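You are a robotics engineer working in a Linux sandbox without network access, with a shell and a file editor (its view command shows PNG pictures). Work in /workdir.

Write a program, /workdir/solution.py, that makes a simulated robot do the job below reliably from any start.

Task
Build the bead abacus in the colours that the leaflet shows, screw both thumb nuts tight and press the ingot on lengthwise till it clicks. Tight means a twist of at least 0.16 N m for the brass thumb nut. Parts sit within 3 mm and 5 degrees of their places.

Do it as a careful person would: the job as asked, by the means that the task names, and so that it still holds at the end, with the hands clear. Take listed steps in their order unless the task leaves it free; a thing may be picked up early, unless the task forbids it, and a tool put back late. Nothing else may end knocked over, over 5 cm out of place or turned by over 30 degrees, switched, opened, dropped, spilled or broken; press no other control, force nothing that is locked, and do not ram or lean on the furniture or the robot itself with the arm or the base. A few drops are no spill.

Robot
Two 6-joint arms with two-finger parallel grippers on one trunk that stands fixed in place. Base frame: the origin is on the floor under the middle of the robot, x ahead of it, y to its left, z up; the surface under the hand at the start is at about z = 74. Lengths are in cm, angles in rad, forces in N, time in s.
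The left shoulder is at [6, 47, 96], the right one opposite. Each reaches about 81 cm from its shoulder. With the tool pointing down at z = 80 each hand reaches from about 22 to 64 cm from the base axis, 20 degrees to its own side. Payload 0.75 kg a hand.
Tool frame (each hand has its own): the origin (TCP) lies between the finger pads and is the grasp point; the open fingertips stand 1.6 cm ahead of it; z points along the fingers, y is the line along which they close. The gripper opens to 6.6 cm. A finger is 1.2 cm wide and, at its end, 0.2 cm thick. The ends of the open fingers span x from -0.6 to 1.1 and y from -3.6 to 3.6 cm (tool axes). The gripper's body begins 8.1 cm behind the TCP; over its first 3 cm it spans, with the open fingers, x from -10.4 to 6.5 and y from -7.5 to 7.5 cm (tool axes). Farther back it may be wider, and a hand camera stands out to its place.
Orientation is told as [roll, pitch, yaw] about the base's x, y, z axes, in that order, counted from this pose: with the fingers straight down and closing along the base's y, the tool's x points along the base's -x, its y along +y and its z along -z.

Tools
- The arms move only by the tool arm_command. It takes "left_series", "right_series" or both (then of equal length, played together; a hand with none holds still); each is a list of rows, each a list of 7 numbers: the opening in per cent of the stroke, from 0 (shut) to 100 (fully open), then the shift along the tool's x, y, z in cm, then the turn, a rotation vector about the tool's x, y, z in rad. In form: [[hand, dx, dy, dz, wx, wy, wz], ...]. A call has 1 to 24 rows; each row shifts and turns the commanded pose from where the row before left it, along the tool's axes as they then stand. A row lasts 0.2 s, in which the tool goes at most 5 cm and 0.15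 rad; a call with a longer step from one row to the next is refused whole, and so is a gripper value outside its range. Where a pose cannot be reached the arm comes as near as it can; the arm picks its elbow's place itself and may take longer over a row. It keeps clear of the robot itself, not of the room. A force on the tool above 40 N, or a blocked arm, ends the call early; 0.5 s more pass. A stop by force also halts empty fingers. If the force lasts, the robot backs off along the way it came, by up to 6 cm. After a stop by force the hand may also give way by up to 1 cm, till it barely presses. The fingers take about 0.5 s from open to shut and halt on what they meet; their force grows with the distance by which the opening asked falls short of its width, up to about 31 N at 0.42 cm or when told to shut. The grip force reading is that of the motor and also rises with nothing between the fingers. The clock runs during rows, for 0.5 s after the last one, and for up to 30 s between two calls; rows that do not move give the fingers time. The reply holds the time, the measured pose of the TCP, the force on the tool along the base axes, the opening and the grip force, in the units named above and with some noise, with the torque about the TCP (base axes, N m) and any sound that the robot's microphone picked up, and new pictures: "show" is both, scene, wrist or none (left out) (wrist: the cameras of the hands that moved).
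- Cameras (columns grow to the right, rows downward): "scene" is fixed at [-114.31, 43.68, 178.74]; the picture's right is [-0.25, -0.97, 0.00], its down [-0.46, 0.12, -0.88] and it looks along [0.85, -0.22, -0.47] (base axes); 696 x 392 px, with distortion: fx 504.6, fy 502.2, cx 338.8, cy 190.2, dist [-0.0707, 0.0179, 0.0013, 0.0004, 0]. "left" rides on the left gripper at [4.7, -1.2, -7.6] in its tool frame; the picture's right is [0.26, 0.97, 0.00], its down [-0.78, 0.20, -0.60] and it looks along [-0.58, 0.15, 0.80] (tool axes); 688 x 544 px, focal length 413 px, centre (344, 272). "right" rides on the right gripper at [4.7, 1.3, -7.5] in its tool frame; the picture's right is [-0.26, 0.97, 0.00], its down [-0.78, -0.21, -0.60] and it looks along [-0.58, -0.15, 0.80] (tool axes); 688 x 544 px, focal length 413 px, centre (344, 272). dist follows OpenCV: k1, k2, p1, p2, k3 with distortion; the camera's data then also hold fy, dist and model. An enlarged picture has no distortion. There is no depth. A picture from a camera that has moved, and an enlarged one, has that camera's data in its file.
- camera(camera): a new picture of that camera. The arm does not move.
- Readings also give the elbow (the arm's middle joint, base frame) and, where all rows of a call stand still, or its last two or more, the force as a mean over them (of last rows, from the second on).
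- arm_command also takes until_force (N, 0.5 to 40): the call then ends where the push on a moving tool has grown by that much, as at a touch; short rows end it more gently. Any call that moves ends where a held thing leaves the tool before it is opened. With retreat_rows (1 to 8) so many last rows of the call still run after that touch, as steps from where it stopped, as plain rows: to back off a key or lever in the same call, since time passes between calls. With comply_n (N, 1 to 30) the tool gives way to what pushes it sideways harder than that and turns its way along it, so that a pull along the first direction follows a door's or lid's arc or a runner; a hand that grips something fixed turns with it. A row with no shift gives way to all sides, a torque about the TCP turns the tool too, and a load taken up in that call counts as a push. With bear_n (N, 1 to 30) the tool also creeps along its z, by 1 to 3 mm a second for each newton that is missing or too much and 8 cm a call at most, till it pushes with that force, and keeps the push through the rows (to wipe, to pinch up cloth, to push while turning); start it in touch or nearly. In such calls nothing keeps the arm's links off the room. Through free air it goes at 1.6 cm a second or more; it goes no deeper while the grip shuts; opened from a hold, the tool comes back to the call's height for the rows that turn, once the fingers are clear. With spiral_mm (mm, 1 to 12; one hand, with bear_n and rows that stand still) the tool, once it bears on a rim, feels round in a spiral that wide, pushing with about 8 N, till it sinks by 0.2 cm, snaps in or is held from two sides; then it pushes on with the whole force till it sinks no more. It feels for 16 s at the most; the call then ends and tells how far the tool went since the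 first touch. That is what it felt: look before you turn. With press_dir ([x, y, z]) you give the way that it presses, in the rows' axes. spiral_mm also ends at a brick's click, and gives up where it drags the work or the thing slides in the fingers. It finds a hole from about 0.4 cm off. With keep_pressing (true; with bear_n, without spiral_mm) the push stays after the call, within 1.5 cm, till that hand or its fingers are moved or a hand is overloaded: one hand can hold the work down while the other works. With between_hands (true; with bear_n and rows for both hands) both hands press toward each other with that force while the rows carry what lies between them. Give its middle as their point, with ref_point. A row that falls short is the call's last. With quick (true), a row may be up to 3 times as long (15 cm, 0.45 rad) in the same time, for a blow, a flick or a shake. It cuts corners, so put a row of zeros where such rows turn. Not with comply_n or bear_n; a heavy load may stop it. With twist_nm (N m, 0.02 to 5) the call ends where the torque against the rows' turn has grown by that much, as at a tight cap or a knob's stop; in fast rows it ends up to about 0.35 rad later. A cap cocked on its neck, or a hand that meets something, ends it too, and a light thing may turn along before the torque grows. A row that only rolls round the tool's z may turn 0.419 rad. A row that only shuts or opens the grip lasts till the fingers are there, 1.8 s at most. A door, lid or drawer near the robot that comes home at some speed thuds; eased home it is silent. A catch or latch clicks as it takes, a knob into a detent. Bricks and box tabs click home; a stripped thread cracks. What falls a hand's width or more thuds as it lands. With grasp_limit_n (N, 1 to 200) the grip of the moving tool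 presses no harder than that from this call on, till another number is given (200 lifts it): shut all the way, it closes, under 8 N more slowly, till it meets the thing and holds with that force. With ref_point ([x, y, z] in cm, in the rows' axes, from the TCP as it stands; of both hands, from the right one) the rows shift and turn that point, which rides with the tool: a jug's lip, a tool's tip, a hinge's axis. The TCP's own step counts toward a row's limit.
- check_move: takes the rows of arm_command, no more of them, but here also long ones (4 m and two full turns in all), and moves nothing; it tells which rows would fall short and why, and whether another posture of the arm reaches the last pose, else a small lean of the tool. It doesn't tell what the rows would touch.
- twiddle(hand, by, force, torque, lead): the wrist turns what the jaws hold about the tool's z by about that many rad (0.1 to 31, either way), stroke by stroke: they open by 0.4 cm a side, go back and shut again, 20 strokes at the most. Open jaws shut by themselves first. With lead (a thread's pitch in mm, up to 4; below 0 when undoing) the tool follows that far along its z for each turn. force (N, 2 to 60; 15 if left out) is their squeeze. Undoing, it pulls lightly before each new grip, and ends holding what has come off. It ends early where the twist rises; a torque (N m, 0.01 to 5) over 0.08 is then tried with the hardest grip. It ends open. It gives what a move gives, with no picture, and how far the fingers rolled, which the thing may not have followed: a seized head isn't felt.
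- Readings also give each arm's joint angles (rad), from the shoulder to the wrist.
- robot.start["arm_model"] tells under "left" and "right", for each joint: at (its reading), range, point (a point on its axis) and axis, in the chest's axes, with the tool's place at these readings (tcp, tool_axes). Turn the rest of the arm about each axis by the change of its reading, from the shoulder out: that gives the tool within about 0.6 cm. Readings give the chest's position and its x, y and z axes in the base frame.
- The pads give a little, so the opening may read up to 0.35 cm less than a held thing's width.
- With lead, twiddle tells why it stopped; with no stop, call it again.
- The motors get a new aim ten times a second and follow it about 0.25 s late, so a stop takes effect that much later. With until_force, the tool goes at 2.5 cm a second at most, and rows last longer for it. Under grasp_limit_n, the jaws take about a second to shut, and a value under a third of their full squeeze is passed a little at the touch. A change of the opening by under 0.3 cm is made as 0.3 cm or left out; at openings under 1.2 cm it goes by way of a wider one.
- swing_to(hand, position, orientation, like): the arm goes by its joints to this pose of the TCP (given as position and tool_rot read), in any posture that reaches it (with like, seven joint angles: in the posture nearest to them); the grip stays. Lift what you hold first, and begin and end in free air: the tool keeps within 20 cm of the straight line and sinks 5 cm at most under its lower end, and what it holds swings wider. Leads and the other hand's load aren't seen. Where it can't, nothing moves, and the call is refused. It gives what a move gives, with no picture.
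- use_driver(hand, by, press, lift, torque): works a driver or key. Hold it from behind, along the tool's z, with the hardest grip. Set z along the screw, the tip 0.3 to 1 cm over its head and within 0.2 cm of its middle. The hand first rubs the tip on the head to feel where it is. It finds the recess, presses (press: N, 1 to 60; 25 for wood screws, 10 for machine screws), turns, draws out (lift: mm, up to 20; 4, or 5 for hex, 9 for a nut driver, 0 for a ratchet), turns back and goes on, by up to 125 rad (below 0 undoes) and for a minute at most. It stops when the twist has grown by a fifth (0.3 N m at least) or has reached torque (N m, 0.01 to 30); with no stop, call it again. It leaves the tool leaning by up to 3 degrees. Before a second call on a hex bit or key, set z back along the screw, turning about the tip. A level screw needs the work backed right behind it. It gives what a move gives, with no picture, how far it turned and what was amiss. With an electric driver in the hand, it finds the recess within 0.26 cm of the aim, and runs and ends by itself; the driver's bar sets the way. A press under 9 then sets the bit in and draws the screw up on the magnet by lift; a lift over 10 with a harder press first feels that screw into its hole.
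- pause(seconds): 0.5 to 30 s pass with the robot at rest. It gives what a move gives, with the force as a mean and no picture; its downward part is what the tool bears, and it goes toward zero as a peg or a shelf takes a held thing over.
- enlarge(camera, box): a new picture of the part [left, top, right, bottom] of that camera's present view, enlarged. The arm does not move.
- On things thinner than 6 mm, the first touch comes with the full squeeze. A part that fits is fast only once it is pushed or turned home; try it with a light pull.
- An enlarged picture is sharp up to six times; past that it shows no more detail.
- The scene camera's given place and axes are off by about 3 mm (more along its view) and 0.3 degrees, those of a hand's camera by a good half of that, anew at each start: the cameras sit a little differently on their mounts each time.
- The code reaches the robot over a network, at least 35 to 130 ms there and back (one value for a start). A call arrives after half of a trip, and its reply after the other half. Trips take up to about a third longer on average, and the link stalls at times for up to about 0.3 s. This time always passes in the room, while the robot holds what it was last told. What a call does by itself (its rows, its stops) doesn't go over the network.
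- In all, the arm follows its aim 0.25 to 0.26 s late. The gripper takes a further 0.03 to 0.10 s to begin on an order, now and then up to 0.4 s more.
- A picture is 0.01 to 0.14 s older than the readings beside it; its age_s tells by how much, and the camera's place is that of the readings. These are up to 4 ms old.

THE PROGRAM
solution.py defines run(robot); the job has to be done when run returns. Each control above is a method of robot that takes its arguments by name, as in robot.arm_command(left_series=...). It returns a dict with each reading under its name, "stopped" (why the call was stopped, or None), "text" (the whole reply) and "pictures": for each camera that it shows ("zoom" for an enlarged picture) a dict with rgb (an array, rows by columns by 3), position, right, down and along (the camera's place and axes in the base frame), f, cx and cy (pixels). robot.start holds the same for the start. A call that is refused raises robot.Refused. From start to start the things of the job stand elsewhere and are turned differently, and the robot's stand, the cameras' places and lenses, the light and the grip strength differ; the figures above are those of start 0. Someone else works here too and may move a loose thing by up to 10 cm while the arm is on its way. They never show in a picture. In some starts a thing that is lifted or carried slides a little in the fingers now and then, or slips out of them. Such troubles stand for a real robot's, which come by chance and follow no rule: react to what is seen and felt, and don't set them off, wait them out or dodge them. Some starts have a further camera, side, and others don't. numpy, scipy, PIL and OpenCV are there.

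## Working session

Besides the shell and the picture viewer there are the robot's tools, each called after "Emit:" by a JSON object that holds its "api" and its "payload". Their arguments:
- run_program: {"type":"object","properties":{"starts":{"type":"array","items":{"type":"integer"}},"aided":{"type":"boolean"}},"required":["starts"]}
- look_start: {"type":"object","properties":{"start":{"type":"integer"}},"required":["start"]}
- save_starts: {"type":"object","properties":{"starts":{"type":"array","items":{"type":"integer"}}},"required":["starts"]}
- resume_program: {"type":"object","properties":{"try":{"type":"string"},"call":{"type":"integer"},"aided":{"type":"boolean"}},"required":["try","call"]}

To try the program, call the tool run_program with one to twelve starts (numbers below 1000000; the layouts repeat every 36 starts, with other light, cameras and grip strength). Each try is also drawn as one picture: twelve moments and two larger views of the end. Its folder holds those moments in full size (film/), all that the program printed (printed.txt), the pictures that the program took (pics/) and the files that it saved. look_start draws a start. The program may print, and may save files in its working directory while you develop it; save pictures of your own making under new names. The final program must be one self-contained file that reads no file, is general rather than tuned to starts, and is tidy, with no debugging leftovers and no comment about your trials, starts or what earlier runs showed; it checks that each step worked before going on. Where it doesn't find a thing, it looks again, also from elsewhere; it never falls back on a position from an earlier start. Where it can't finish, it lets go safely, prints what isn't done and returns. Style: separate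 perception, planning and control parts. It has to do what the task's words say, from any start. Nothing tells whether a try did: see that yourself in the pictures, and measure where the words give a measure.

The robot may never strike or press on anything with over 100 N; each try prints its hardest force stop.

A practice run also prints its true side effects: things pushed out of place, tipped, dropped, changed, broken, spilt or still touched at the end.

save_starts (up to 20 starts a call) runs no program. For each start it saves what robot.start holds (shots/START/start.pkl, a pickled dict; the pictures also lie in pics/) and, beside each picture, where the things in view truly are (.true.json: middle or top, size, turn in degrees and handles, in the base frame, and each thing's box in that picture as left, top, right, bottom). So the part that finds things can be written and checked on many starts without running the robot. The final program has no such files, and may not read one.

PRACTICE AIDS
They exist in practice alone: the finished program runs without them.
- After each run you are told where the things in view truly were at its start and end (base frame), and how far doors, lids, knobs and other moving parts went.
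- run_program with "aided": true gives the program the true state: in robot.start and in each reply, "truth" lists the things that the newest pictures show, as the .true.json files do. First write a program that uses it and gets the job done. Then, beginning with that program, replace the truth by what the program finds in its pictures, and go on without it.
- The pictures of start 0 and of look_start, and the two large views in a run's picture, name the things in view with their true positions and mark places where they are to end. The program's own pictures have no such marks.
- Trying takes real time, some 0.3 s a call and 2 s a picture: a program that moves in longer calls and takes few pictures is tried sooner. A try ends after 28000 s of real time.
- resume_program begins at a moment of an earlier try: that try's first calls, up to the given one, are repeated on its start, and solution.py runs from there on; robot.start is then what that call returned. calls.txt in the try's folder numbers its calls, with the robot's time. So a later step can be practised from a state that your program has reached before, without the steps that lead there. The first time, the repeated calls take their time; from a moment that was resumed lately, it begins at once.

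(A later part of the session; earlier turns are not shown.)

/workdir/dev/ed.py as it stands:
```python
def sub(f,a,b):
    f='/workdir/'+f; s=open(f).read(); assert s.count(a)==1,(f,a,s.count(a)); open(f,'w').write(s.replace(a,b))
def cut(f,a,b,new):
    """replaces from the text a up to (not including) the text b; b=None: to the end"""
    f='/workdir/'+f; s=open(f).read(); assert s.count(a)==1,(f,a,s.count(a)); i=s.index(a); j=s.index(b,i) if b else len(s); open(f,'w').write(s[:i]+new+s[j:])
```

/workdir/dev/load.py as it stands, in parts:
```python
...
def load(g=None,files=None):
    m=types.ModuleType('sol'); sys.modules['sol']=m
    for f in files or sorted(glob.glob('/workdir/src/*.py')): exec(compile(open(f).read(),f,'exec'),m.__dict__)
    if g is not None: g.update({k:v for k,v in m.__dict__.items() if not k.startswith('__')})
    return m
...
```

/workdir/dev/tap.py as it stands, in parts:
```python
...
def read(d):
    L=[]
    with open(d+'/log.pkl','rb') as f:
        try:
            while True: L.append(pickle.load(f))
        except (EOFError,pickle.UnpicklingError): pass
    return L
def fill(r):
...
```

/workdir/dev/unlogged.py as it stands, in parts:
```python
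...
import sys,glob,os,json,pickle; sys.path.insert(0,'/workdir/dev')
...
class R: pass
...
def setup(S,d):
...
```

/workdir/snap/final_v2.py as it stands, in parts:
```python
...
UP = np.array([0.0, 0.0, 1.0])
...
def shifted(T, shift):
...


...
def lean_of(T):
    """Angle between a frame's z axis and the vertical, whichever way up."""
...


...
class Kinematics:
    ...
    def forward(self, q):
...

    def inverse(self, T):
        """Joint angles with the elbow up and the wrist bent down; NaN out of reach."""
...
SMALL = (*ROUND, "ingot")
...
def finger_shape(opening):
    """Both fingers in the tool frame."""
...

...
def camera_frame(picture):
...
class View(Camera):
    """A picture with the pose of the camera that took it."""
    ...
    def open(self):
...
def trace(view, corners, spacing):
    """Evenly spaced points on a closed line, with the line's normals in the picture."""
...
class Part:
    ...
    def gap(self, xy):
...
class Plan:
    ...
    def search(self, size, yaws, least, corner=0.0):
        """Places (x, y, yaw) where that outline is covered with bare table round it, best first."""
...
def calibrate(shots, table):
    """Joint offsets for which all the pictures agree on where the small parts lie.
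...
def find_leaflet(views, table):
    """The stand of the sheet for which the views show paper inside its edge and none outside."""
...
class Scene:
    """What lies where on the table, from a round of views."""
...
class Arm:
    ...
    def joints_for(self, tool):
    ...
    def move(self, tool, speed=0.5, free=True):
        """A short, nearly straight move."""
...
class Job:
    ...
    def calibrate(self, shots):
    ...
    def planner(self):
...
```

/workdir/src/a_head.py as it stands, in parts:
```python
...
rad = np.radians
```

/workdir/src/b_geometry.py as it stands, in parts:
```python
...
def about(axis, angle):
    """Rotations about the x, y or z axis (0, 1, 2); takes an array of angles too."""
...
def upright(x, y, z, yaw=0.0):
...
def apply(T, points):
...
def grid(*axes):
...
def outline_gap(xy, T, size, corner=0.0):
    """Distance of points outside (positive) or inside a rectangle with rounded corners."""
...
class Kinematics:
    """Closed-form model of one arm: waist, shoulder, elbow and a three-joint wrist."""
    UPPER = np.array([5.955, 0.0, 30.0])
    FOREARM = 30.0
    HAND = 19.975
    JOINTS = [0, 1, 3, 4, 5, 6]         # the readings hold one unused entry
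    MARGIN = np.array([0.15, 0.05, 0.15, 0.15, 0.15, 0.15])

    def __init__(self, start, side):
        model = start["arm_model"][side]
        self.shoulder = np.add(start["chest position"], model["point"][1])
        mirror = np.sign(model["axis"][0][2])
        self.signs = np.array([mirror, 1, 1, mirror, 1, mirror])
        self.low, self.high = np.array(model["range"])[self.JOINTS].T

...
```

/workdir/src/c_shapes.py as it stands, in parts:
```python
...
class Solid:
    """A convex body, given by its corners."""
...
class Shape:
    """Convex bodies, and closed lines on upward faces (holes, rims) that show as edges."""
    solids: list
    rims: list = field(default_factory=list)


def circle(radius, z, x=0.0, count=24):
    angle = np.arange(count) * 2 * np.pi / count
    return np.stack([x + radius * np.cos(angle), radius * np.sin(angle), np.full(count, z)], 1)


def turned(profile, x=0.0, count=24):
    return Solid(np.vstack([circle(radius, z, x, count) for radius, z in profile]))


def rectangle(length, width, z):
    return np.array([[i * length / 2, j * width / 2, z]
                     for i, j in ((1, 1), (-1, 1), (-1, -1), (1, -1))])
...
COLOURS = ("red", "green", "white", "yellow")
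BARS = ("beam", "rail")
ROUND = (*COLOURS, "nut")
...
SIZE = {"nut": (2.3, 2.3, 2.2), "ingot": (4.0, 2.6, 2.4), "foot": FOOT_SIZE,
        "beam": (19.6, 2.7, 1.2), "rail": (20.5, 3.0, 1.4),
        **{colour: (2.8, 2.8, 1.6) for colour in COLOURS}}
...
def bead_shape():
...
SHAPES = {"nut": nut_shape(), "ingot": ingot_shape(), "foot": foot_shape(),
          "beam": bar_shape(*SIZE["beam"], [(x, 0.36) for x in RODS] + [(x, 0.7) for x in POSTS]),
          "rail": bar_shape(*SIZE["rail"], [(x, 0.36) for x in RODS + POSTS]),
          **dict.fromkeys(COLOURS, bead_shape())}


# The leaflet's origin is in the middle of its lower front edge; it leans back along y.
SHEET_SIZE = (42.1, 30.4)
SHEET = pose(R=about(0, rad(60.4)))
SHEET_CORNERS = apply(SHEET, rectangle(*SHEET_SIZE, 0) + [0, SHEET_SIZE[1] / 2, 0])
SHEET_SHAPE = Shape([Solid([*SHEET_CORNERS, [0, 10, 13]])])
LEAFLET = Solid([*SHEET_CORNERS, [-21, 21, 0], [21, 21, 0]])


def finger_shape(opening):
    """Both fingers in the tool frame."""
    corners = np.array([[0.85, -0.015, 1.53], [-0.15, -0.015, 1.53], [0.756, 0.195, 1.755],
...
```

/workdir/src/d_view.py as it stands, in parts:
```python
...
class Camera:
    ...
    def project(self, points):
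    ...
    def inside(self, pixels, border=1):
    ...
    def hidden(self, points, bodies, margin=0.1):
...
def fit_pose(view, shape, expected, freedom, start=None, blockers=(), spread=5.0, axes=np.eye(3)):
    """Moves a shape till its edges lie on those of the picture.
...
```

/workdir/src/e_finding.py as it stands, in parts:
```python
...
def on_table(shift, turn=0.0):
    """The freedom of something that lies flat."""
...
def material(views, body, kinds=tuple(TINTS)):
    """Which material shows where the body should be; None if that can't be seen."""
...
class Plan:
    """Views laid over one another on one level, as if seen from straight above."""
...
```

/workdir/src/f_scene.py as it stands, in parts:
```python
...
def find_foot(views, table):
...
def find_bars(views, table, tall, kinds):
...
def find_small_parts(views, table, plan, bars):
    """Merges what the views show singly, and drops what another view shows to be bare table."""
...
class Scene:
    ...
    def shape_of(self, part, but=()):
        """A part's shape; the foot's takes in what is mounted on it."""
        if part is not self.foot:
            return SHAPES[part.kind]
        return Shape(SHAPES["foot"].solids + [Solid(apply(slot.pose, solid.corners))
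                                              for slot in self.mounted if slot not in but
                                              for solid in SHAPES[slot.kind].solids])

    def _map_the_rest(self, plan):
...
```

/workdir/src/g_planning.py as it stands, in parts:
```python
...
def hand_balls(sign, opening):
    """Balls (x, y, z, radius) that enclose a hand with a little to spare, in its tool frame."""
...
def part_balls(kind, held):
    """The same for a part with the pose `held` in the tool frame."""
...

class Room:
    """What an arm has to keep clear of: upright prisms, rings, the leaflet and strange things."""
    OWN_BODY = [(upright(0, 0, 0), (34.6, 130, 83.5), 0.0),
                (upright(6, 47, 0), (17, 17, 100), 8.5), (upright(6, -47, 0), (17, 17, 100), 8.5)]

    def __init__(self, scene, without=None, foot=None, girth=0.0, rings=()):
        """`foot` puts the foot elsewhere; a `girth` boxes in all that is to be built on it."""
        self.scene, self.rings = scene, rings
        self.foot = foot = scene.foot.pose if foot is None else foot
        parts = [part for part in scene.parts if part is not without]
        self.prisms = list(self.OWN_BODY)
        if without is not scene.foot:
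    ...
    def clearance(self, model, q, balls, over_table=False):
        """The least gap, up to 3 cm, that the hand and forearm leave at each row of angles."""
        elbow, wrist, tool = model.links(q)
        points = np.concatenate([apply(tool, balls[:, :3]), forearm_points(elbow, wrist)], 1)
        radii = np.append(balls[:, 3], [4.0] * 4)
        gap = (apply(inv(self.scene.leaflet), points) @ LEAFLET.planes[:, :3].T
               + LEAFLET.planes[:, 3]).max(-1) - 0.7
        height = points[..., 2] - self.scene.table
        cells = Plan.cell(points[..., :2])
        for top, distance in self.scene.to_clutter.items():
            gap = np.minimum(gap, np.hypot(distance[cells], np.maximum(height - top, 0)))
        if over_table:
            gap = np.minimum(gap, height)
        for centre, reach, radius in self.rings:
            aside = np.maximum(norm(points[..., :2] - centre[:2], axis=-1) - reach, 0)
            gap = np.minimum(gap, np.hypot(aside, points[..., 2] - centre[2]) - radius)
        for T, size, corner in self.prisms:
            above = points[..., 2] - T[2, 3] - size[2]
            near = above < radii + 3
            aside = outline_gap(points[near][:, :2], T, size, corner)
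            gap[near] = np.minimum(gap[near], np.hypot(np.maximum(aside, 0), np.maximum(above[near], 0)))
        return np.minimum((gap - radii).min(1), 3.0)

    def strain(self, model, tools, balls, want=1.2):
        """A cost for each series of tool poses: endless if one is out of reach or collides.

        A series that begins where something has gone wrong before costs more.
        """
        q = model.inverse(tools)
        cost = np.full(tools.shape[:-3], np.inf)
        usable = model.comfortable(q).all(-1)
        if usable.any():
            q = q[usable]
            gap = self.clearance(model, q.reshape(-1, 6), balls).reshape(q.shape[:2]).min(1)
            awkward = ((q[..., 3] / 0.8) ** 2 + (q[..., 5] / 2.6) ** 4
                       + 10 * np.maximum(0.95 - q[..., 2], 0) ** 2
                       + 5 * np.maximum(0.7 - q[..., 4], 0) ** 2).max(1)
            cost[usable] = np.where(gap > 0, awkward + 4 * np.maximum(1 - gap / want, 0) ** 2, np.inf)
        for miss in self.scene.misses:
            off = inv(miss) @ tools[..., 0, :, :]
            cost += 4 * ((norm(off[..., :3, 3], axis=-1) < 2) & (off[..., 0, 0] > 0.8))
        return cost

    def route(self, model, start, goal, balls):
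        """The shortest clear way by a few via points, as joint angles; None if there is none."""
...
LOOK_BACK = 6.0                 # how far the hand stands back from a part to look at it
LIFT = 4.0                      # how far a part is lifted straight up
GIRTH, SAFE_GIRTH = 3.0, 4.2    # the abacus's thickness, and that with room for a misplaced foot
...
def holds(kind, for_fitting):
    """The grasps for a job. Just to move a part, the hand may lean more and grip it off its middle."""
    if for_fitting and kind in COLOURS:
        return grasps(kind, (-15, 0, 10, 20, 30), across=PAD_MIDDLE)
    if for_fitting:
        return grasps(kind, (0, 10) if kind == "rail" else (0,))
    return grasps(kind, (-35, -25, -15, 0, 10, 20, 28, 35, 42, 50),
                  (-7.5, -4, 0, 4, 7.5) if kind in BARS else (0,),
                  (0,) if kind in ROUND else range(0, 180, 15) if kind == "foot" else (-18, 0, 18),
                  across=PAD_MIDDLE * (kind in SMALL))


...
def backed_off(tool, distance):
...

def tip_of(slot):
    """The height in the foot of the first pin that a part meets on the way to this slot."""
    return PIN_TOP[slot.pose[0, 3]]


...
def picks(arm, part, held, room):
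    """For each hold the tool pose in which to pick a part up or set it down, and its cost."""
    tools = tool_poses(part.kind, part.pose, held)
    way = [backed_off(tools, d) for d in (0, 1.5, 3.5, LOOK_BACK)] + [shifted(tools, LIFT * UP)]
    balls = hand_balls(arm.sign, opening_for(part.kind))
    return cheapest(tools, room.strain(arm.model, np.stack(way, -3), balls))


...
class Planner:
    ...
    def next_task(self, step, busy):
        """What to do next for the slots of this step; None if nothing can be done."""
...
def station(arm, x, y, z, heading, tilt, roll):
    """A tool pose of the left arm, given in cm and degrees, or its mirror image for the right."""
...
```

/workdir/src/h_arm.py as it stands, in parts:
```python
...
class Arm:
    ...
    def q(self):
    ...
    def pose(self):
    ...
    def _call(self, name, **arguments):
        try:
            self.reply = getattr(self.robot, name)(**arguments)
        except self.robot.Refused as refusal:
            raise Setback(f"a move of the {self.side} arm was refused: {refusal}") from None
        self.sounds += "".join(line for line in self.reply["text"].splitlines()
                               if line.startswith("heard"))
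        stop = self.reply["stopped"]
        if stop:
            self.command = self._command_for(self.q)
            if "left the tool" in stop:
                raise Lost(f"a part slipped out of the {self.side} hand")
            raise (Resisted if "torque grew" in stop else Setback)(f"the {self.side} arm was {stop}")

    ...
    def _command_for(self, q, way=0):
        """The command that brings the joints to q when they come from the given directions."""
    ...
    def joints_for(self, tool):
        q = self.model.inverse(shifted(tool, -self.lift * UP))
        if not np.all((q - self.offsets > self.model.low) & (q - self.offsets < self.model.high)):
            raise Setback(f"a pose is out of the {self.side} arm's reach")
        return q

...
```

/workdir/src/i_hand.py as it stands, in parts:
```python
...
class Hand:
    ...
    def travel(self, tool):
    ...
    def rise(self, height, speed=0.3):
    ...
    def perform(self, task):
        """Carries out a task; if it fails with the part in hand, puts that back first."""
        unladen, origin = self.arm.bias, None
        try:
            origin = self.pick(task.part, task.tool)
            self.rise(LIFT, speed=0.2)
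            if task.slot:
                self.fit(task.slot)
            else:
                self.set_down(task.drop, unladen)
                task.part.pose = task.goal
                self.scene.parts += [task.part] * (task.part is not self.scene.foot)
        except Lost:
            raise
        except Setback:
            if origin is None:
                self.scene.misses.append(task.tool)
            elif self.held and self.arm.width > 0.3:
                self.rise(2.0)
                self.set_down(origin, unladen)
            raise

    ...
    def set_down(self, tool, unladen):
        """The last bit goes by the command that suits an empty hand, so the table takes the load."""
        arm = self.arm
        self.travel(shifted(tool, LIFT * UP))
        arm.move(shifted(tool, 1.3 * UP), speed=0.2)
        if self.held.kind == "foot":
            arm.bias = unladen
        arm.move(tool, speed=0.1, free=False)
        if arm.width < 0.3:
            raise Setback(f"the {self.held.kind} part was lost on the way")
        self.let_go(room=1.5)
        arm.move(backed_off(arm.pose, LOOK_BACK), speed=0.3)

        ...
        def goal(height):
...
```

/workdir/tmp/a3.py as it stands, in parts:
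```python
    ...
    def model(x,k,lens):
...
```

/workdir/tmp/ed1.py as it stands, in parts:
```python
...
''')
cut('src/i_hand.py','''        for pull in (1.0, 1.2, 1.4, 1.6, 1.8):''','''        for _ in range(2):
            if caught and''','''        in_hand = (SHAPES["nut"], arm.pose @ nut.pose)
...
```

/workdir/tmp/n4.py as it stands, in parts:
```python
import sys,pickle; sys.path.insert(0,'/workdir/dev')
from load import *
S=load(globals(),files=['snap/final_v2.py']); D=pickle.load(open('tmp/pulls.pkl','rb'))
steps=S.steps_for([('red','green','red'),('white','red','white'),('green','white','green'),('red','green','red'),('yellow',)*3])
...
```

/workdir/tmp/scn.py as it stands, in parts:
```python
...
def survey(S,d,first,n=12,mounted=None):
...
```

```bash
cd /workdir
cat > tmp/ed2.py <<'EOF'
import sys; sys.path.insert(0,'dev')
from ed import *
sub('src/b_geometry.py','MARGIN = np.array([0.15, 0.05,','MARGIN = np.array([0.15, 0.03,')
sub('src/g_planning.py','''    OWN_BODY = [(upright(0, 0, 0), (34.6, 130, 83.5), 0.0),
''','''    OWN_BODY = [(upright(0, 0, 78), (35.2, 130, 5.5), 0.0),
''')
sub('src/g_planning.py','''            above = points[..., 2] - T[2, 3] - size[2]
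            near = above < radii + 3
            aside = outline_gap(points[near][:, :2], T, size, corner)
            gap[near] = np.minimum(gap[near], np.hypot(np.maximum(aside, 0), np.maximum(above[near], 0)))
''','''            past = np.maximum(np.abs(points[..., 2] - T[2, 3] - size[2] / 2) - size[2] / 2, 0)
            near = past < radii + 3
            aside = outline_gap(points[near][:, :2], T, size, corner)
            gap[near] = np.minimum(gap[near], np.hypot(np.maximum(aside, 0), past[near]))
''')
sub('src/g_planning.py','''                       + 10 * np.maximum(0.95 - q[..., 2], 0) ** 2
''','''                       + 300 * np.maximum(q[..., 1] - 1.12, 0) ** 2
                       + 10 * np.maximum(0.95 - q[..., 2], 0) ** 2
''')
sub('src/g_planning.py','(-35, -25, -15, 0, 10, 20, 28, 35, 42, 50)','(-35, -25, -15, 0, 10, 20, 28, 35, 41, 46, 50)')
sub('src/h_arm.py','''        stop = self.reply["stopped"]
        if stop:
            self.command = self._command_for(self.q)
''','''        stop = self.reply["stopped"]
        if stop or "out of reach" in self.reply["text"]:
            self.command = self._command_for(self.q)
        if stop:
''')
sub('src/h_arm.py','''        if not np.all((q - self.offsets > self.model.low) & (q - self.offsets < self.model.high)):
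''','''        command = self._command_for(q)
        if not np.all((command > self.model.low) & (command < self.model.high)):
''')
EOF
python3 tmp/ed2.py
cat > tmp/k5.py <<'EOF'
# where on an empty table can a part be picked for a carry?
import sys; sys.path.insert(0,'/workdir/dev')
from unlogged import *
def cover(S,kind,yaw=0):
    r=R(); r.start=pickle.load(open('shots/37863/start.pkl','rb')); job=S.Job(r); arm=job.arms[1]
    sc=S.Scene.__new__(S.Scene); sc.table=74.; sc.leaflet=S.upright(90,0,74,-np.pi/2); sc.foot=S.Part('foot',S.upright(30,60,74)); sc.parts=[]; sc.mounted=[]; sc.misses=[]; sc.to_clutter={}
    lying=S.holds(kind,False)[0]; room=S.Room(sc)
    ok=lambda x,y:np.isfinite(S.picks(arm,S.Part(kind,S.upright(x,y,74,yaw)),lying,room)[1]).any()
    near=[next((x for x in np.arange(16.5,34,.25) if ok(x,y)),0) for y in (0,-10,-20,-29,-36,-42)]
    far=[]
    for a in np.radians(np.arange(20,51,3.75)):
        rs=np.arange(68,77,.25); g=[ok(6+r*np.cos(a),-47+r*np.sin(a)) for r in rs]; far.append(rs[g.index(False)-1] if not g[0]==False else 0)
    print(kind,'%3.0f'%np.degrees(yaw),'near',np.array(near),'far',np.array(far))
for f in (['snap/final_v2.py'],None):
    S=load(files=f)
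    for k,yaw in (('green',0),('nut',0),('ingot',0),('ingot',.8),('ingot',1.57),('ingot',2.3)): cover(S,k,yaw)
EOF
time python3 tmp/k5.py
```

```text
green   0 near [18. 18. 18. 18. 18. 18.] far [72.25 71.25 72.   72.   72.25 71.25 72.   72.   72.25]
nut   0 near [17.75 17.75 17.75 17.75 17.75 17.75] far [72.5  71.5  72.25 72.25 72.5  71.5  72.25 72.25 72.5 ]
ingot   0 near [18. 18. 18. 18. 18. 18.] far [71.5  71.25 72.25 72.   71.75 71.25 70.75 70.25 69.5 ]
ingot  46 near [19.25 19.   19.   19.   19.   19.  ] far [71.25 71.5  71.5  72.   72.25 72.25 71.75 71.5  72.  ]
ingot  90 near [23.25 23.25 23.25 23.25 23.25 23.25] far [ 0.    0.    0.    0.   68.5  69.25 70.   70.5  71.  ]
ingot 132 near [19.25 19.25 19.25 19.25 19.25 19.25] far [0 0 0 0 0 0 0 0 0]
green   0 near [18.25 18.25 18.25 18.25 18.25 18.25] far [72.5  72.25 72.5  72.5  72.5  72.25 72.5  72.5  72.5 ]
nut   0 near [18. 18. 18. 18. 18. 18.] far [72.75 73.   72.75 72.5  72.75 73.   72.75 72.5  72.75]
ingot   0 near [18.25 18.25 18.25 18.25 18.25 18.25] far [72.5  72.25 72.75 72.5  72.   71.75 71.25 70.5  70.  ]
ingot  46 near [19.5  19.25 19.25 19.25 19.25 19.25] far [72.25 72.5  72.5  72.5  72.5  72.5  72.5  72.5  72.5 ]
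ingot  90 near [23.5 23.5 23.5 23.5 23.5 23.5] far [ 0.    0.    0.   68.25 69.   69.75 70.25 71.   71.5 ]
ingot 132 near [19.5 19.5 19.5 19.5 19.5 19.5] far [0 0 0 0 0 0 0 0 0]
real	0m21.843s
user	0m21.763s
sys	0m0.224s
```

```bash
cd /workdir; cat > tmp/ed3.py <<'EOF'
import sys; sys.path.insert(0,'dev')
from ed import *
sub('src/g_planning.py','''class Room:
    """What an arm''','''DECK_EDGE = 17.6         # the robot's own deck overhangs the table up to this x


class Room:
    """What an arm''')
sub('src/g_planning.py','(35.2, 130, 5.5)','(2 * DECK_EDGE, 130, 5.5)')
sub('src/g_planning.py','''def tip_of(slot):''','''def lifted(tool):
    """Where the tool takes a part from the table: up, and out from under the deck."""
    return shifted(tool, LIFT * UP + np.maximum(DECK_EDGE + 4 - tool[..., :1, 3], 0) * [1, 0, 0])


def tip_of(slot):''')
sub('src/g_planning.py','''(0, 1.5, 3.5, LOOK_BACK)] + [shifted(tools, LIFT * UP)]''','''(0, 1.5, 3.5, LOOK_BACK)] + [lifted(tools)]''')
sub('src/g_planning.py','''# how far a part is lifted straight up''','''# how far a part is lifted before it is carried''')
sub('src/i_hand.py','''            self.rise(LIFT, speed=0.2)
''','''            self.arm.move(lifted(origin), speed=0.2)
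''')
sub('src/i_hand.py','''        self.travel(shifted(tool, LIFT * UP))
''','''        self.travel(lifted(tool))
''')
EOF
python3 tmp/ed3.py; sed -i "s/^for f in (\['snap\/final_v2.py'\],None):/for f in (None,):/" tmp/k5.py; python3 tmp/k5.py; python3 - <<'EOF'
import sys; sys.path.insert(0,'/workdir/tmp'); sys.path.insert(0,'/workdir/dev')
import os; os.chdir('/workdir')
from scn import *
S=load()
for d,first in (('runs/030_start37863',407),('runs/030_start57664',457)):
    job,views,fs=survey(S,d,first,12,0); sc=job.scene
    slots=sum(job.steps,[]); sc.mounted=[s for i,s in enumerate(slots[:12]) if i!=10]
    t=job.planner().next_task(job.steps[3],None); a=t.arm
    print(d,t.part.kind,t.part.xy,a.side,'cost %.1f tilt %.0f'%(t.cost,np.degrees(S.lean_of(t.tool))),'z',t.tool[:3,2],'q',a.model.inverse(t.tool),'to',t.goal[:2,3])
    room=S.Room(sc); q0=a.model.inverse(S.station(a,*S.PARKED))
    print('  route in',room.route(a.model,q0,a.joints_for(S.backed_off(t.tool,6)),S.hand_balls(a.sign,4.2)) is not None)
    balls=np.vstack([S.hand_balls(a.sign,2.7),S.part_balls('green',S.inv(t.tool)@t.part.pose)]); room=S.Room(sc,without=t.part)
    print('  route out',room.route(a.model,a.joints_for(S.lifted(t.tool)),a.joints_for(S.lifted(t.drop)),balls) is not None)
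EOF
```

```text
green   0 near [17.25 17.25 17.25 17.25 17.25 17.25] far [72.5  72.25 72.5  72.5  72.5  72.25 72.5  72.5  72.5 ]
nut   0 near [17.   17.   17.   17.25 17.25 17.25] far [72.75 73.   72.75 72.5  72.75 73.   72.75 72.5  72.75]
ingot   0 near [17.5 17.5 17.5 17.5 17.5 17.5] far [72.5  72.25 72.75 72.5  72.   71.75 71.25 70.5  70.  ]
ingot  46 near [19.25 19.   19.   19.   19.   19.  ] far [72.25 72.5  72.5  72.5  72.5  72.5  72.5  72.5  72.5 ]
ingot  90 near [23.5 23.5 23.5 23.5 23.5 23.5] far [ 0.    0.    0.   68.25 69.   69.75 70.25 71.   71.5 ]
ingot 132 near [19. 19. 19. 19. 19. 19.] far [0 0 0 0 0 0 0 0 0]
runs/030_start37863 green [61.61 -1.97] right cost 4.1 tilt 41 z [ 0.46  0.46 -0.75] q [ 0.66  1.19  0.75  0.18  0.5  -0.25] to [ 46. -12.]
  route in True
  route out True
runs/030_start57664 green [ 17.74 -29.05] right cost 4.4 tilt 35 z [-0.57  0.   -0.82] q [0.64 0.47 2.29 0.43 0.95 0.28] to [ 26. -24.]
  route in True
  route out True
```

```bash
cd /workdir; cat > tmp/ed4.py <<'EOF'
import sys; sys.path.insert(0,'dev')
from ed import *
sub('src/g_planning.py','''            cost += 4 * ((norm(off[..., :3, 3], axis=-1) < 2) & (off[..., 0, 0] > 0.8))
''','''            alike = off[..., 0, 0] * (norm(off[..., :3, 3], axis=-1) < 2)
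            cost += 4 * (alike > 0.8) + 2 * (alike > 0.997)
''')
sub('src/c_shapes.py','''    rims: list = field(default_factory=list)
''','''    rims: list = field(default_factory=list)

    @property
    def corners(self):
        return np.vstack([solid.corners for solid in self.solids])

    def moved(self, T):
        return Shape([Solid(apply(T, solid.corners)) for solid in self.solids])

    def resting(self, R):
        """The pose in which it is turned by R and touches the table, with its middle over the origin."""
        corners = self.corners @ R.T
        return pose(-(corners.min(0) + np.ptp(corners, axis=0) * [0.5, 0.5, 0]), R)
''')
sub('src/c_shapes.py','''          **dict.fromkeys(COLOURS, bead_shape())}
''','''          **dict.fromkeys(COLOURS, bead_shape())}

# A part that has dropped may lie on its side; it then counts as a kind of its own.
FALLS = {**dict.fromkeys(BARS, about(0, rad(90))), **dict.fromkeys(ROUND, about(1, rad(90))),
         "ingot": about(1, rad(74)) @ about(2, rad(90))}
FALLEN = {"fallen " + kind: kind for kind in FALLS}
SHAPES.update({name: SHAPES[kind].moved(SHAPES[kind].resting(FALLS[kind])) for name, kind in FALLEN.items()})
SIZE.update({name: np.ptp(SHAPES[name].corners, axis=0) for name in FALLEN})


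def when_upright(kind):
    return FALLEN.get(kind, kind)
''')
sub('src/f_scene.py','''        return Shape(SHAPES["foot"].solids + [Solid(apply(slot.pose, solid.corners))
                                              for slot in self.mounted if slot not in but
                                              for solid in SHAPES[slot.kind].solids])
''','''        return Shape(SHAPES["foot"].solids + [solid for slot in self.mounted if slot not in but
                                              for solid in SHAPES[slot.kind].moved(slot.pose).solids])
''')
EOF
python3 tmp/ed4.py; cat tmp/drop.py; grep -h "ROUNDS\|DROP" runs/033_start16/trace.txt | cut -c1-170; python3 - <<'EOF'
import sys; sys.path.insert(0,'/workdir/dev')
from tap import *
L=read('/workdir/runs/033_start16'); print(len(L)); print([t for t in L[-2][2]['truth'] if t['tilt']>5][:2])
EOF
```

```text
# experiment: how parts come to rest after a fall; where the robot's own guard stops the hand
import os,re,pickle,numpy as np
start=int(re.search(r'start(\d+)',os.getcwd()).group(1)) if re.search(r'start(\d+)',os.getcwd()) else int(abs(tap.start['left_position'][0])*100)
rng=np.random.default_rng(start)
def say(*a): print(*a,file=out,flush=True)
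def guard(job):
    arm=job.arms[1]; res=[]
    arm.opening=S.opening_for('red'); arm.swing(S.pose([32,-25,92],S.tool_axes(0.)))
    T0=arm.model.forward(arm.command)
    def ok(T,op):
        rows=[]; P=T0
        for Q in (S.shifted(T,[14,0,6]),S.shifted(T,[8,0,0]),T):
            st=S.inv(P)@Q; rows.append([op,*map(float,st[:3,3]),*map(float,S.rotation_vector(st[:3,:3]))]); P=Q
        r=tap.check_move(right_series=rows); return r['text']
    lying=S.holds('red',False)[0]
    for i,h in enumerate(lying):
        for yaw in np.radians(np.arange(0,360,30)):
            T=S.upright(19,-25,74,yaw)@S.inv(h)
            if not arm.model.comfortable(arm.model.inverse(S.shifted(T,[[0,0,0],[14,0,6],[6,0,0]]))).all(): continue
            lo,hi=13.,29.
            for _ in range(6):
                x=(lo+hi)/2; t=ok(S.upright(x,-25,74,yaw)@S.inv(h),65.)
                if 'short' in t or 'meet' in t: lo=x; last=t
                else: hi=x; last=locals().get('last','')
            res.append((h,yaw,hi,last)); say(i,round(np.degrees(yaw)),hi,repr(last[:160]),'|',repr(t[:60]))
    pickle.dump(res,open('guard.pkl','wb'))
def attempt(job):
    if abs(tap.start['right_position'][0]-28.43)<.02 and abs(tap.start['left_position'][0]-41.7)<.02: return guard(job)
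    job.survey(); sc=job.scene
    job.steps=S.steps_for([('red','green','red')]*5)
    todo=[p for p in sc.parts if p.kind in ('nut','ingot')]+[p for p in sc.parts if p.kind in S.COLOURS][:2]+[p for p in sc.parts if p.kind in S.BARS]
    for part in todo:
        try:
            tilts=(0,) if part.kind in S.BARS else (int(rng.choice([-25,-15,0,10,20,28])),)
            best=None
            for tl in (tilts,(-25,0,20,35)):
              held=S.grasps(part.kind,tl,across=0.3*(part.kind in S.SMALL))[0]
              for arm in job.arms:
                tools,c=S.picks(arm,part,held,S.Room(sc,part))
                if c.min()<np.inf and (best is None or c.min()<best[0]): best=(c.min(),arm,tools[c.argmin()])
              if best: break
            if not best: continue
            _,arm,tool=best; hand=job.hand(arm); hand.pick(part,tool)
            if part.kind in S.BARS:
                hand.rise(7); done=False
                for ang in (1.25,-1.25,1.0,-1.0):
                    T=S.shifted(arm.pose@S.pose(R=S.about(0,ang)),[0,0,1.5]); q=arm.model.inverse(T)
                    if arm.model.comfortable(q) and np.abs(q-arm.q).max()<1.7 and S.Room(sc).clearance(arm.model,np.linspace(arm.q,q,8),S.hand_balls(arm.sign,4),True).min()>0: done=True; break
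                back=arm.q
                if done: arm.move(T,.4)
                arm.grip(5.5); arm.move(S.backed_off(arm.pose,4)); hand.rise(3); arm.follow([back]); how=(done,ang)
            else:
                hand.rise(4); ang=rng.uniform(-.9,.9)
                T=arm.pose@S.pose([0,0,1])@S.pose(R=S.rotation([rng.uniform(-.4,.4),ang,0]))@S.pose([0,0,-1]); q=arm.model.inverse(T); back=arm.q
                done=bool(arm.model.comfortable(q) and S.Room(sc).clearance(arm.model,np.linspace(arm.q,q,8),S.hand_balls(arm.sign,4),True).min()>0)
                if done: arm.move(T,.4)
                arm.grip(5.5); arm.follow([back]); how=(done,round(ang,2))
            hand.held=None; hand.rise(3); tap.pause(seconds=1.5); r=tap.camera(camera=arm.side)
            nm='bead' if part.kind in S.COLOURS else part.kind
            l=sorted([t for t in r.get('truth',[]) if nm in t['name']],key=lambda t:np.linalg.norm(part.xy-t['centre'][:2]))
            say('DROP',tap.n-1,part.kind,part.xy.round(1),how,l[:1])
            if l and np.linalg.norm(part.xy-l[0]['centre'][:2])<9: part.pose=S.upright(*l[0]['centre'][:2],74,np.radians(l[0]['yaw'])); sc.parts.append(part)
        except S.Setback as e:
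            say('setback',e); job.stand_clear()
    job.park(); say('ROUNDS from',tap.n); job.take_round(); job.take_round()
S.Job.attempt=attempt
DROP 44 nut [49.1 23. ] (True, -0.12) []
DROP 57 nut [38.6 11.9] (True, -0.27) []
DROP 72 ingot [ 29.2 -32.2] (True, 0.67) []
DROP 87 yellow [45.5 18. ] (True, -0.82) [{'name': 'abacus bead', 'centre': [50.3, 21.1, 74.8], 'size': [2.9, 2.9, 1.6], 'yaw': 79.0, 'tilt': 180, 'foot_top_z': [74.0, 75
DROP 99 red [53.8 11.5] (False, 0.35) [{'name': 'abacus bead', 'centre': [54.1, 11.4, 74.8], 'size': [2.9, 2.9, 1.6], 'yaw': -129.0, 'tilt': 0, 'foot_top_z': [74.0, 75.6]
DROP 114 rail [ 48.3 -14. ] (False, -1.0) []
DROP 129 beam [55.7 35.9] (False, -1.0) [{'name': 'abacus beam', 'centre': [56.0, 35.8, 74.6], 'size': [19.6, 2.7, 1.2], 'yaw': -126.0, 'tilt': 0, 'foot_top_z': [74.0, 75
ROUNDS from 131
191
[{'name': 'abacus bead', 'centre': [50.3, 21.1, 74.8], 'size': [2.9, 2.9, 1.6], 'yaw': 79.0, 'tilt': 180, 'foot_top_z': [74.0, 75.6]}]
```

```bash
cd /workdir; cat > tmp/f1.py <<'EOF'
# caches rounds of views (file, lens, frame, tool) for survey tests
import sys,re,glob,os,json,pickle; sys.path.insert(0,'/workdir/dev')
from unlogged import *; from tap import *
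S=load(files=['snap/final_v2.py']); out={}
def rec(arm,p,file):
    q=arm.model.inverse(S.camera_frame(p)@S.inv(arm.told_mount)); tool=arm.model.forward(q+arm.offsets)
    return dict(file=file,f=p['f'],cx=p['cx'],cy=p['cy'],frame=tool@arm.mount,tool=tool)
def views(rs): return [S.View(dict(r,rgb=cv2.imread(r['file'])[...,::-1].copy()),r['frame'],[(S.finger_shape(6.6),r['tool'])]) for r in rs]
for d in sorted(glob.glob('runs/033_*')):
    t=open(d+'/trace.txt').read(); m=re.search(r'ROUNDS from (\d+)',t)
    if not m: continue
    L=read(d); r=R(); r.start=fill(L[0][2]); job=S.Job(r); arms={a.side:a for a in job.arms}
    cams=[(i,arms[e[1]['camera']],e[2]) for i,e in enumerate(L) if e[0]=='camera']
    shots=[(a,fill(r)['pictures'][a.side]) for i,a,r in cams[:12]]
    job.calibrate([(a,p,a.model.inverse(S.camera_frame(p)@S.inv(a.told_mount))) for a,p in shots])
    mk=lambda cs:[rec(a,r['pictures'][a.side],r['pictures'][a.side]['file']) for i,a,r in cs]
    def truth(cs):
        T={}
        for i,a,r in cs:
            for t in r.get('truth',[]): T[t['name'],tuple(np.round(t['centre']))]=t
        return list(T.values())
    first=mk(cams[:12]); late=[c for c in cams if c[0]>=int(m.group(1))]; leaflet=S.find_leaflet(views(first),74.)
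    n=d.split('start')[1]
    out['i'+n]=dict(views=first,leaflet=leaflet,truth=truth(cams[:12]),mounted=0)
    out['d'+n]=dict(views=mk(late),leaflet=leaflet,truth=truth(late),mounted=0)
    print(d,len(late),[(t['name'][-5:],t['tilt']) for t in out['d'+n]['truth'] if 5<t['tilt']<175 and 'leaf' not in t['name']],flush=True)
for d in sorted(glob.glob('runs/030_*')):
    job,view,files=setup(S,d); arms={a.side:a for a in job.arms}; n=d.split('start')[1]
    mk=lambda fs:[rec(arms[f[:-4].split('_')[-1]],json.load(open(f[:-4]+'.json')),f) for f in fs]
    first=mk(files[:12]); leaflet=S.find_leaflet(views(first),74.)
    out['i'+n]=dict(views=first,leaflet=leaflet,truth=None,mounted=0)
    if n=='18037': out['d'+n]=dict(views=mk(files[-24:]),leaflet=leaflet,truth=None,mounted=12)
    if n=='49733': out['d'+n]=dict(views=mk(files[-13:-1]),leaflet=leaflet,truth=None,mounted=12)
pickle.dump(out,open('tmp/rounds.pkl','wb'))
EOF
time python3 tmp/f1.py; python3 - <<'EOF'
import pickle
o=pickle.load(open('/workdir/tmp/rounds.pkl','rb'))
for k in ('d18037','d49733'): print([r['file'].split('/')[-1][:-4] for r in o[k]['views']])
EOF
```

```text
runs/033_start1 24 [(' bead', 90)]
runs/033_start10 24 []
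runs/033_start12 24 []
runs/033_start14 24 []
runs/033_start16 24 []
runs/033_start2 24 [('ingot', 74)]
runs/033_start3 24 [('b nut', 90)]
runs/033_start6 24 []
runs/033_start7 24 []
runs/033_start8 24 []
runs/033_start9 24 []
['707_left', '709_left', '711_left', '715_right', '717_right', '719_right', '722_right', '724_right', '726_right', '731_left', '733_left', '735_left', '738_left', '740_left', '742_left', '745_right', '747_right', '750_right', '753_right', '755_right', '757_right', '760_left', '763_left', '766_left']
['554_left', '556_left', '558_left', '561_left', '563_left', '565_left', '568_right', '570_right', '572_right', '576_right', '578_right', '580_right']
real	1m16.956s
user	1m24.854s
sys	0m2.148s
```

```bash
cd /workdir; cat > tmp/f2.py <<'EOF'
import sys,pickle,time; sys.path.insert(0,'/workdir/dev')
from load import *
S=load(globals()); O=pickle.load(open('tmp/rounds.pkl','rb'))
def mkviews(rs): return [S.View(dict(r,rgb=cv2.imread(r['file'])[...,::-1].copy()),r['frame'],[(S.finger_shape(6.6),r['tool'])]) for r in rs]
def nearest(views,xy,tall,n=3):
    marks=np.append(xy,74)+grid([-1.5,1.5],[-1.5,1.5],[1.0])
    good=[v for v in views if v.inside(v.project(marks),5).all() and not v.hidden(marks,v.blockers+tall,.3).any()]
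    return sorted(good,key=lambda v:norm(v.eye-marks.mean(0)))[:n]
if __name__=='__main__':
  for key in sys.argv[1:]:
    o=O[key]; views=mkviews(o['views']); foot=find_foot(views,74.); tall=[(SHAPES['foot'],foot.pose),(Shape([LEAFLET]),o['leaflet'])]
    plan=Plan(views,74.9,tall); bars=find_bars(views,74.,tall,set(BARS)); parts=find_small_parts(views,74.,plan,bars)
    line=[]; t0=time.time(); ups=[]
    for x,y,_ in plan.search((2.0,2.0),[0.],1.0,corner=1.0):
        vs=nearest(views,(x,y),tall,4)
        if not vs: continue
        kind=material(vs,(SHAPES['nut'],upright(x,y,73.8)))
        if kind not in SMALL: continue
        def sup(k,yaws,turn): 
            r=[[fit_pose(v,SHAPES[k],upright(x,y,74,yaw),on_table(.5,turn),spread=3).support for v in vs] for yaw in yaws]; r=np.mean(r,1); return r.max(),np.degrees(yaws[r.argmax()])
        u=sup(kind,rad(np.arange(0,180,30)) if kind=='ingot' else [0.],.25*(kind=='ingot'))
        known=[p.kind for p in parts if norm(p.xy-(x,y))<1.5]
        if kind in COLOURS and u[0]>.8 and known: ups.append(u[0]); continue
        f=sup('fallen '+kind,rad(np.arange(0,180 if kind in COLOURS else 360,30)),.25)
        line.append('%s(%.0f,%.0f)%s u%.2f f%.2f@%.0f%s'%(kind[:3],x,y,'' if known else '*',u[0],f[0],f[1],'' if len(vs)==4 else ' n%d'%len(vs)))
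    print(key,len(parts),len(bars),'beads',len(ups),'%.0fs'%(time.time()-t0),' | '.join(line),flush=True)
EOF
export OMP_NUM_THREADS=1 OPENBLAS_NUM_THREADS=1; (python3 tmp/f2.py d1 d2 d3 d6 d7 d8 i1 i2 i3 i18037 i22072 > tmp/o1.txt 2>&1 &  python3 tmp/f2.py d9 d10 d12 d14 d16 i9 i10 i12 i14 i16 i26185 > tmp/o2.txt 2>&1; wait); cat tmp/o1.txt tmp/o2.txt | sort
```

```text
d1 18 2 beads 13 2s nut(21,-21) u0.99 f0.83@60 | yel(21,19) u0.79 f0.62@90 | nut(30,-4) u0.94 f0.79@30 | red(30,-1) u0.57 f0.89@30 | ing(23,25) u0.97 f0.48@240
d10 18 1 beads 14 2s nut(29,-14) u0.93 f0.85@30 | nut(49,-2) u0.85 f0.81@90 | ing(42,40) u0.49 f0.58@0 | red(47,-15) u0.78 f0.61@0 | whi(76,54)* u0.34 f0.49@30 n3
d12 17 2 beads 13 2s nut(49,7) u1.00 f0.83@330 | gre(33,-8) u0.79 f0.55@90 | ing(38,-17) u0.48 f0.64@270 | yel(23,-3) u0.73 f0.74@90 | whi(82,49)* u0.32 f0.42@90 n2
d14 18 2 beads 15 1s nut(28,28) u0.86 f0.74@150 | nut(51,-8) u0.92 f0.88@90 | ing(27,-2) u0.53 f0.77@150
d16 18 2 beads 14 1s nut(54,26) u0.80 f0.84@210 | gre(28,24) u0.78 f0.57@60 | ing(26,-27) u0.60 f0.48@240 | whi(86,50)* u0.23 f0.31@90 n1
d2 18 2 beads 13 2s nut(36,39) u0.70 f0.68@270 | nut(35,-7) u0.78 f0.78@120 | whi(57,-14) u0.79 f0.62@30 | ing(40,-17) u0.52 f0.75@60 | yel(21,-8) u0.80 f0.67@60 | whi(76,58)* u0.39 f0.58@120 n3
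d3 18 2 beads 15 1s nut(40,32) u0.99 f0.80@240 | nut(49,22) u0.93 f0.92@90 | ing(48,1) u0.86 f0.60@90
d6 18 2 beads 14 2s nut(37,-17) u0.80 f0.79@0 | nut(24,-21) u0.86 f0.78@180 | whi(35,-5) u0.76 f0.64@120 | ing(55,-10) u0.89 f0.72@210 | whi(81,42)* u0.30 f0.65@0 n1
d7 18 2 beads 14 2s nut(33,-4) u0.97 f0.81@90 | nut(41,7) u0.87 f0.94@30 | ing(28,-15) u0.93 f0.54@330 | yel(40,-10) u0.77 f0.74@60 | whi(82,42)* u0.31 f0.49@120 n2
d8 18 2 beads 13 2s nut(60,4) u0.88 f0.83@0 | nut(33,7) u0.89 f0.82@0 | whi(37,2) u0.79 f0.66@60 | whi(55,1) u0.75 f0.63@90 | ing(43,-24) u0.57 f0.63@120
d9 18 2 beads 14 2s nut(48,38) u0.87 f0.76@120 | yel(37,-8) u0.78 f0.69@60 | nut(43,16) u0.77 f0.86@270 | ing(53,-17) u0.50 f0.74@240 | whi(81,52)* u0.43 f0.52@30 n3
i1 18 2 beads 14 2s nut(27,-26) u1.00 f0.86@0 | nut(29,-4) u1.00 f0.87@90 | yel(21,19) u0.79 f0.66@60 | ing(22,25) u0.97 f0.47@60 | whi(76,48)* u0.38 f0.44@150 n2
i10 18 2 beads 13 2s nut(34,-11) u0.95 f0.83@120 | nut(48,-2) u0.83 f0.81@0 | yel(36,-29) u0.77 f0.60@30 | yel(43,24) u0.77 f0.66@120 | ing(42,41) u1.00 f0.50@60
i12 18 2 beads 13 2s nut(49,7) u0.99 f0.87@270 | nut(26,-35) u0.92 f0.74@150 n3 | whi(36,-3) u0.78 f0.59@90 | yel(34,25) u0.80 f0.67@90 | ing(45,-16) u0.89 f0.55@30
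i14 18 2 beads 13 2s nut(27,28) u0.70 f0.76@150 | nut(51,-8) u0.97 f0.84@120 | gre(23,22) u0.74 f0.61@90 | whi(40,-15) u0.77 f0.63@60 | ing(24,-4) u0.91 f0.54@330 | whi(77,58)* u0.38 f0.47@60 n3
i16 18 2 beads 15 2s nut(49,23) u0.95 f0.80@270 | nut(39,12) u0.93 f0.88@210 | ing(29,-33) u1.00 f0.54@210 n3 | ing(29,-31)* u0.25 f0.36@240
i18037 18 2 beads 13 2s nut(27,-26) u0.84 f0.84@0 | nut(29,-4) u1.00 f0.83@120 | whi(51,20) u0.79 f0.60@60 | whi(48,2) u0.79 f0.68@60 n3 | ing(23,25) u0.97 f0.55@120 | whi(75,48)* u0.34 f0.46@60 n2
i2 18 2 beads 14 1s nut(37,37) u0.96 f0.79@90 | nut(35,-7) u0.85 f0.79@90 | whi(55,2) u0.78 f0.63@60 | ing(33,-19) u0.95 f0.59@0
i22072 18 2 beads 13 1s nut(35,19) u0.96 f0.80@0 | nut(24,10) u0.94 f0.78@330 | whi(40,-23) u0.79 f0.61@60 | whi(58,-16) u0.79 f0.53@60 | ing(60,-5) u0.55 f0.54@240 n2 | nut(58,-6) u0.56 f0.67@150 n1
i26185 18 2 beads 11 2s nut(41,-18) u0.83 f0.81@0 | nut(29,24) u0.65 f0.78@330 | gre(61,-5) u0.79 f0.64@60 | whi(40,-11) u0.79 f0.56@90 | whi(57,3) u0.78 f0.59@120 n3 | ing(32,-11) u0.90 f0.60@0 | yel(36,3) u0.79 f0.62@120 n3
i3 18 2 beads 13 2s nut(46,28) u1.00 f0.81@210 | nut(41,32) u1.00 f0.81@300 | whi(40,-26) u0.79 f0.63@0 | whi(34,25) u0.80 f0.63@90 | ing(48,1) u0.89 f0.61@60
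i9 18 2 beads 14 2s nut(46,40) u0.92 f0.79@300 | nut(43,10) u1.00 f0.86@240 | yel(37,-8) u0.78 f0.65@120 | ing(52,-14) u0.91 f0.60@300
```

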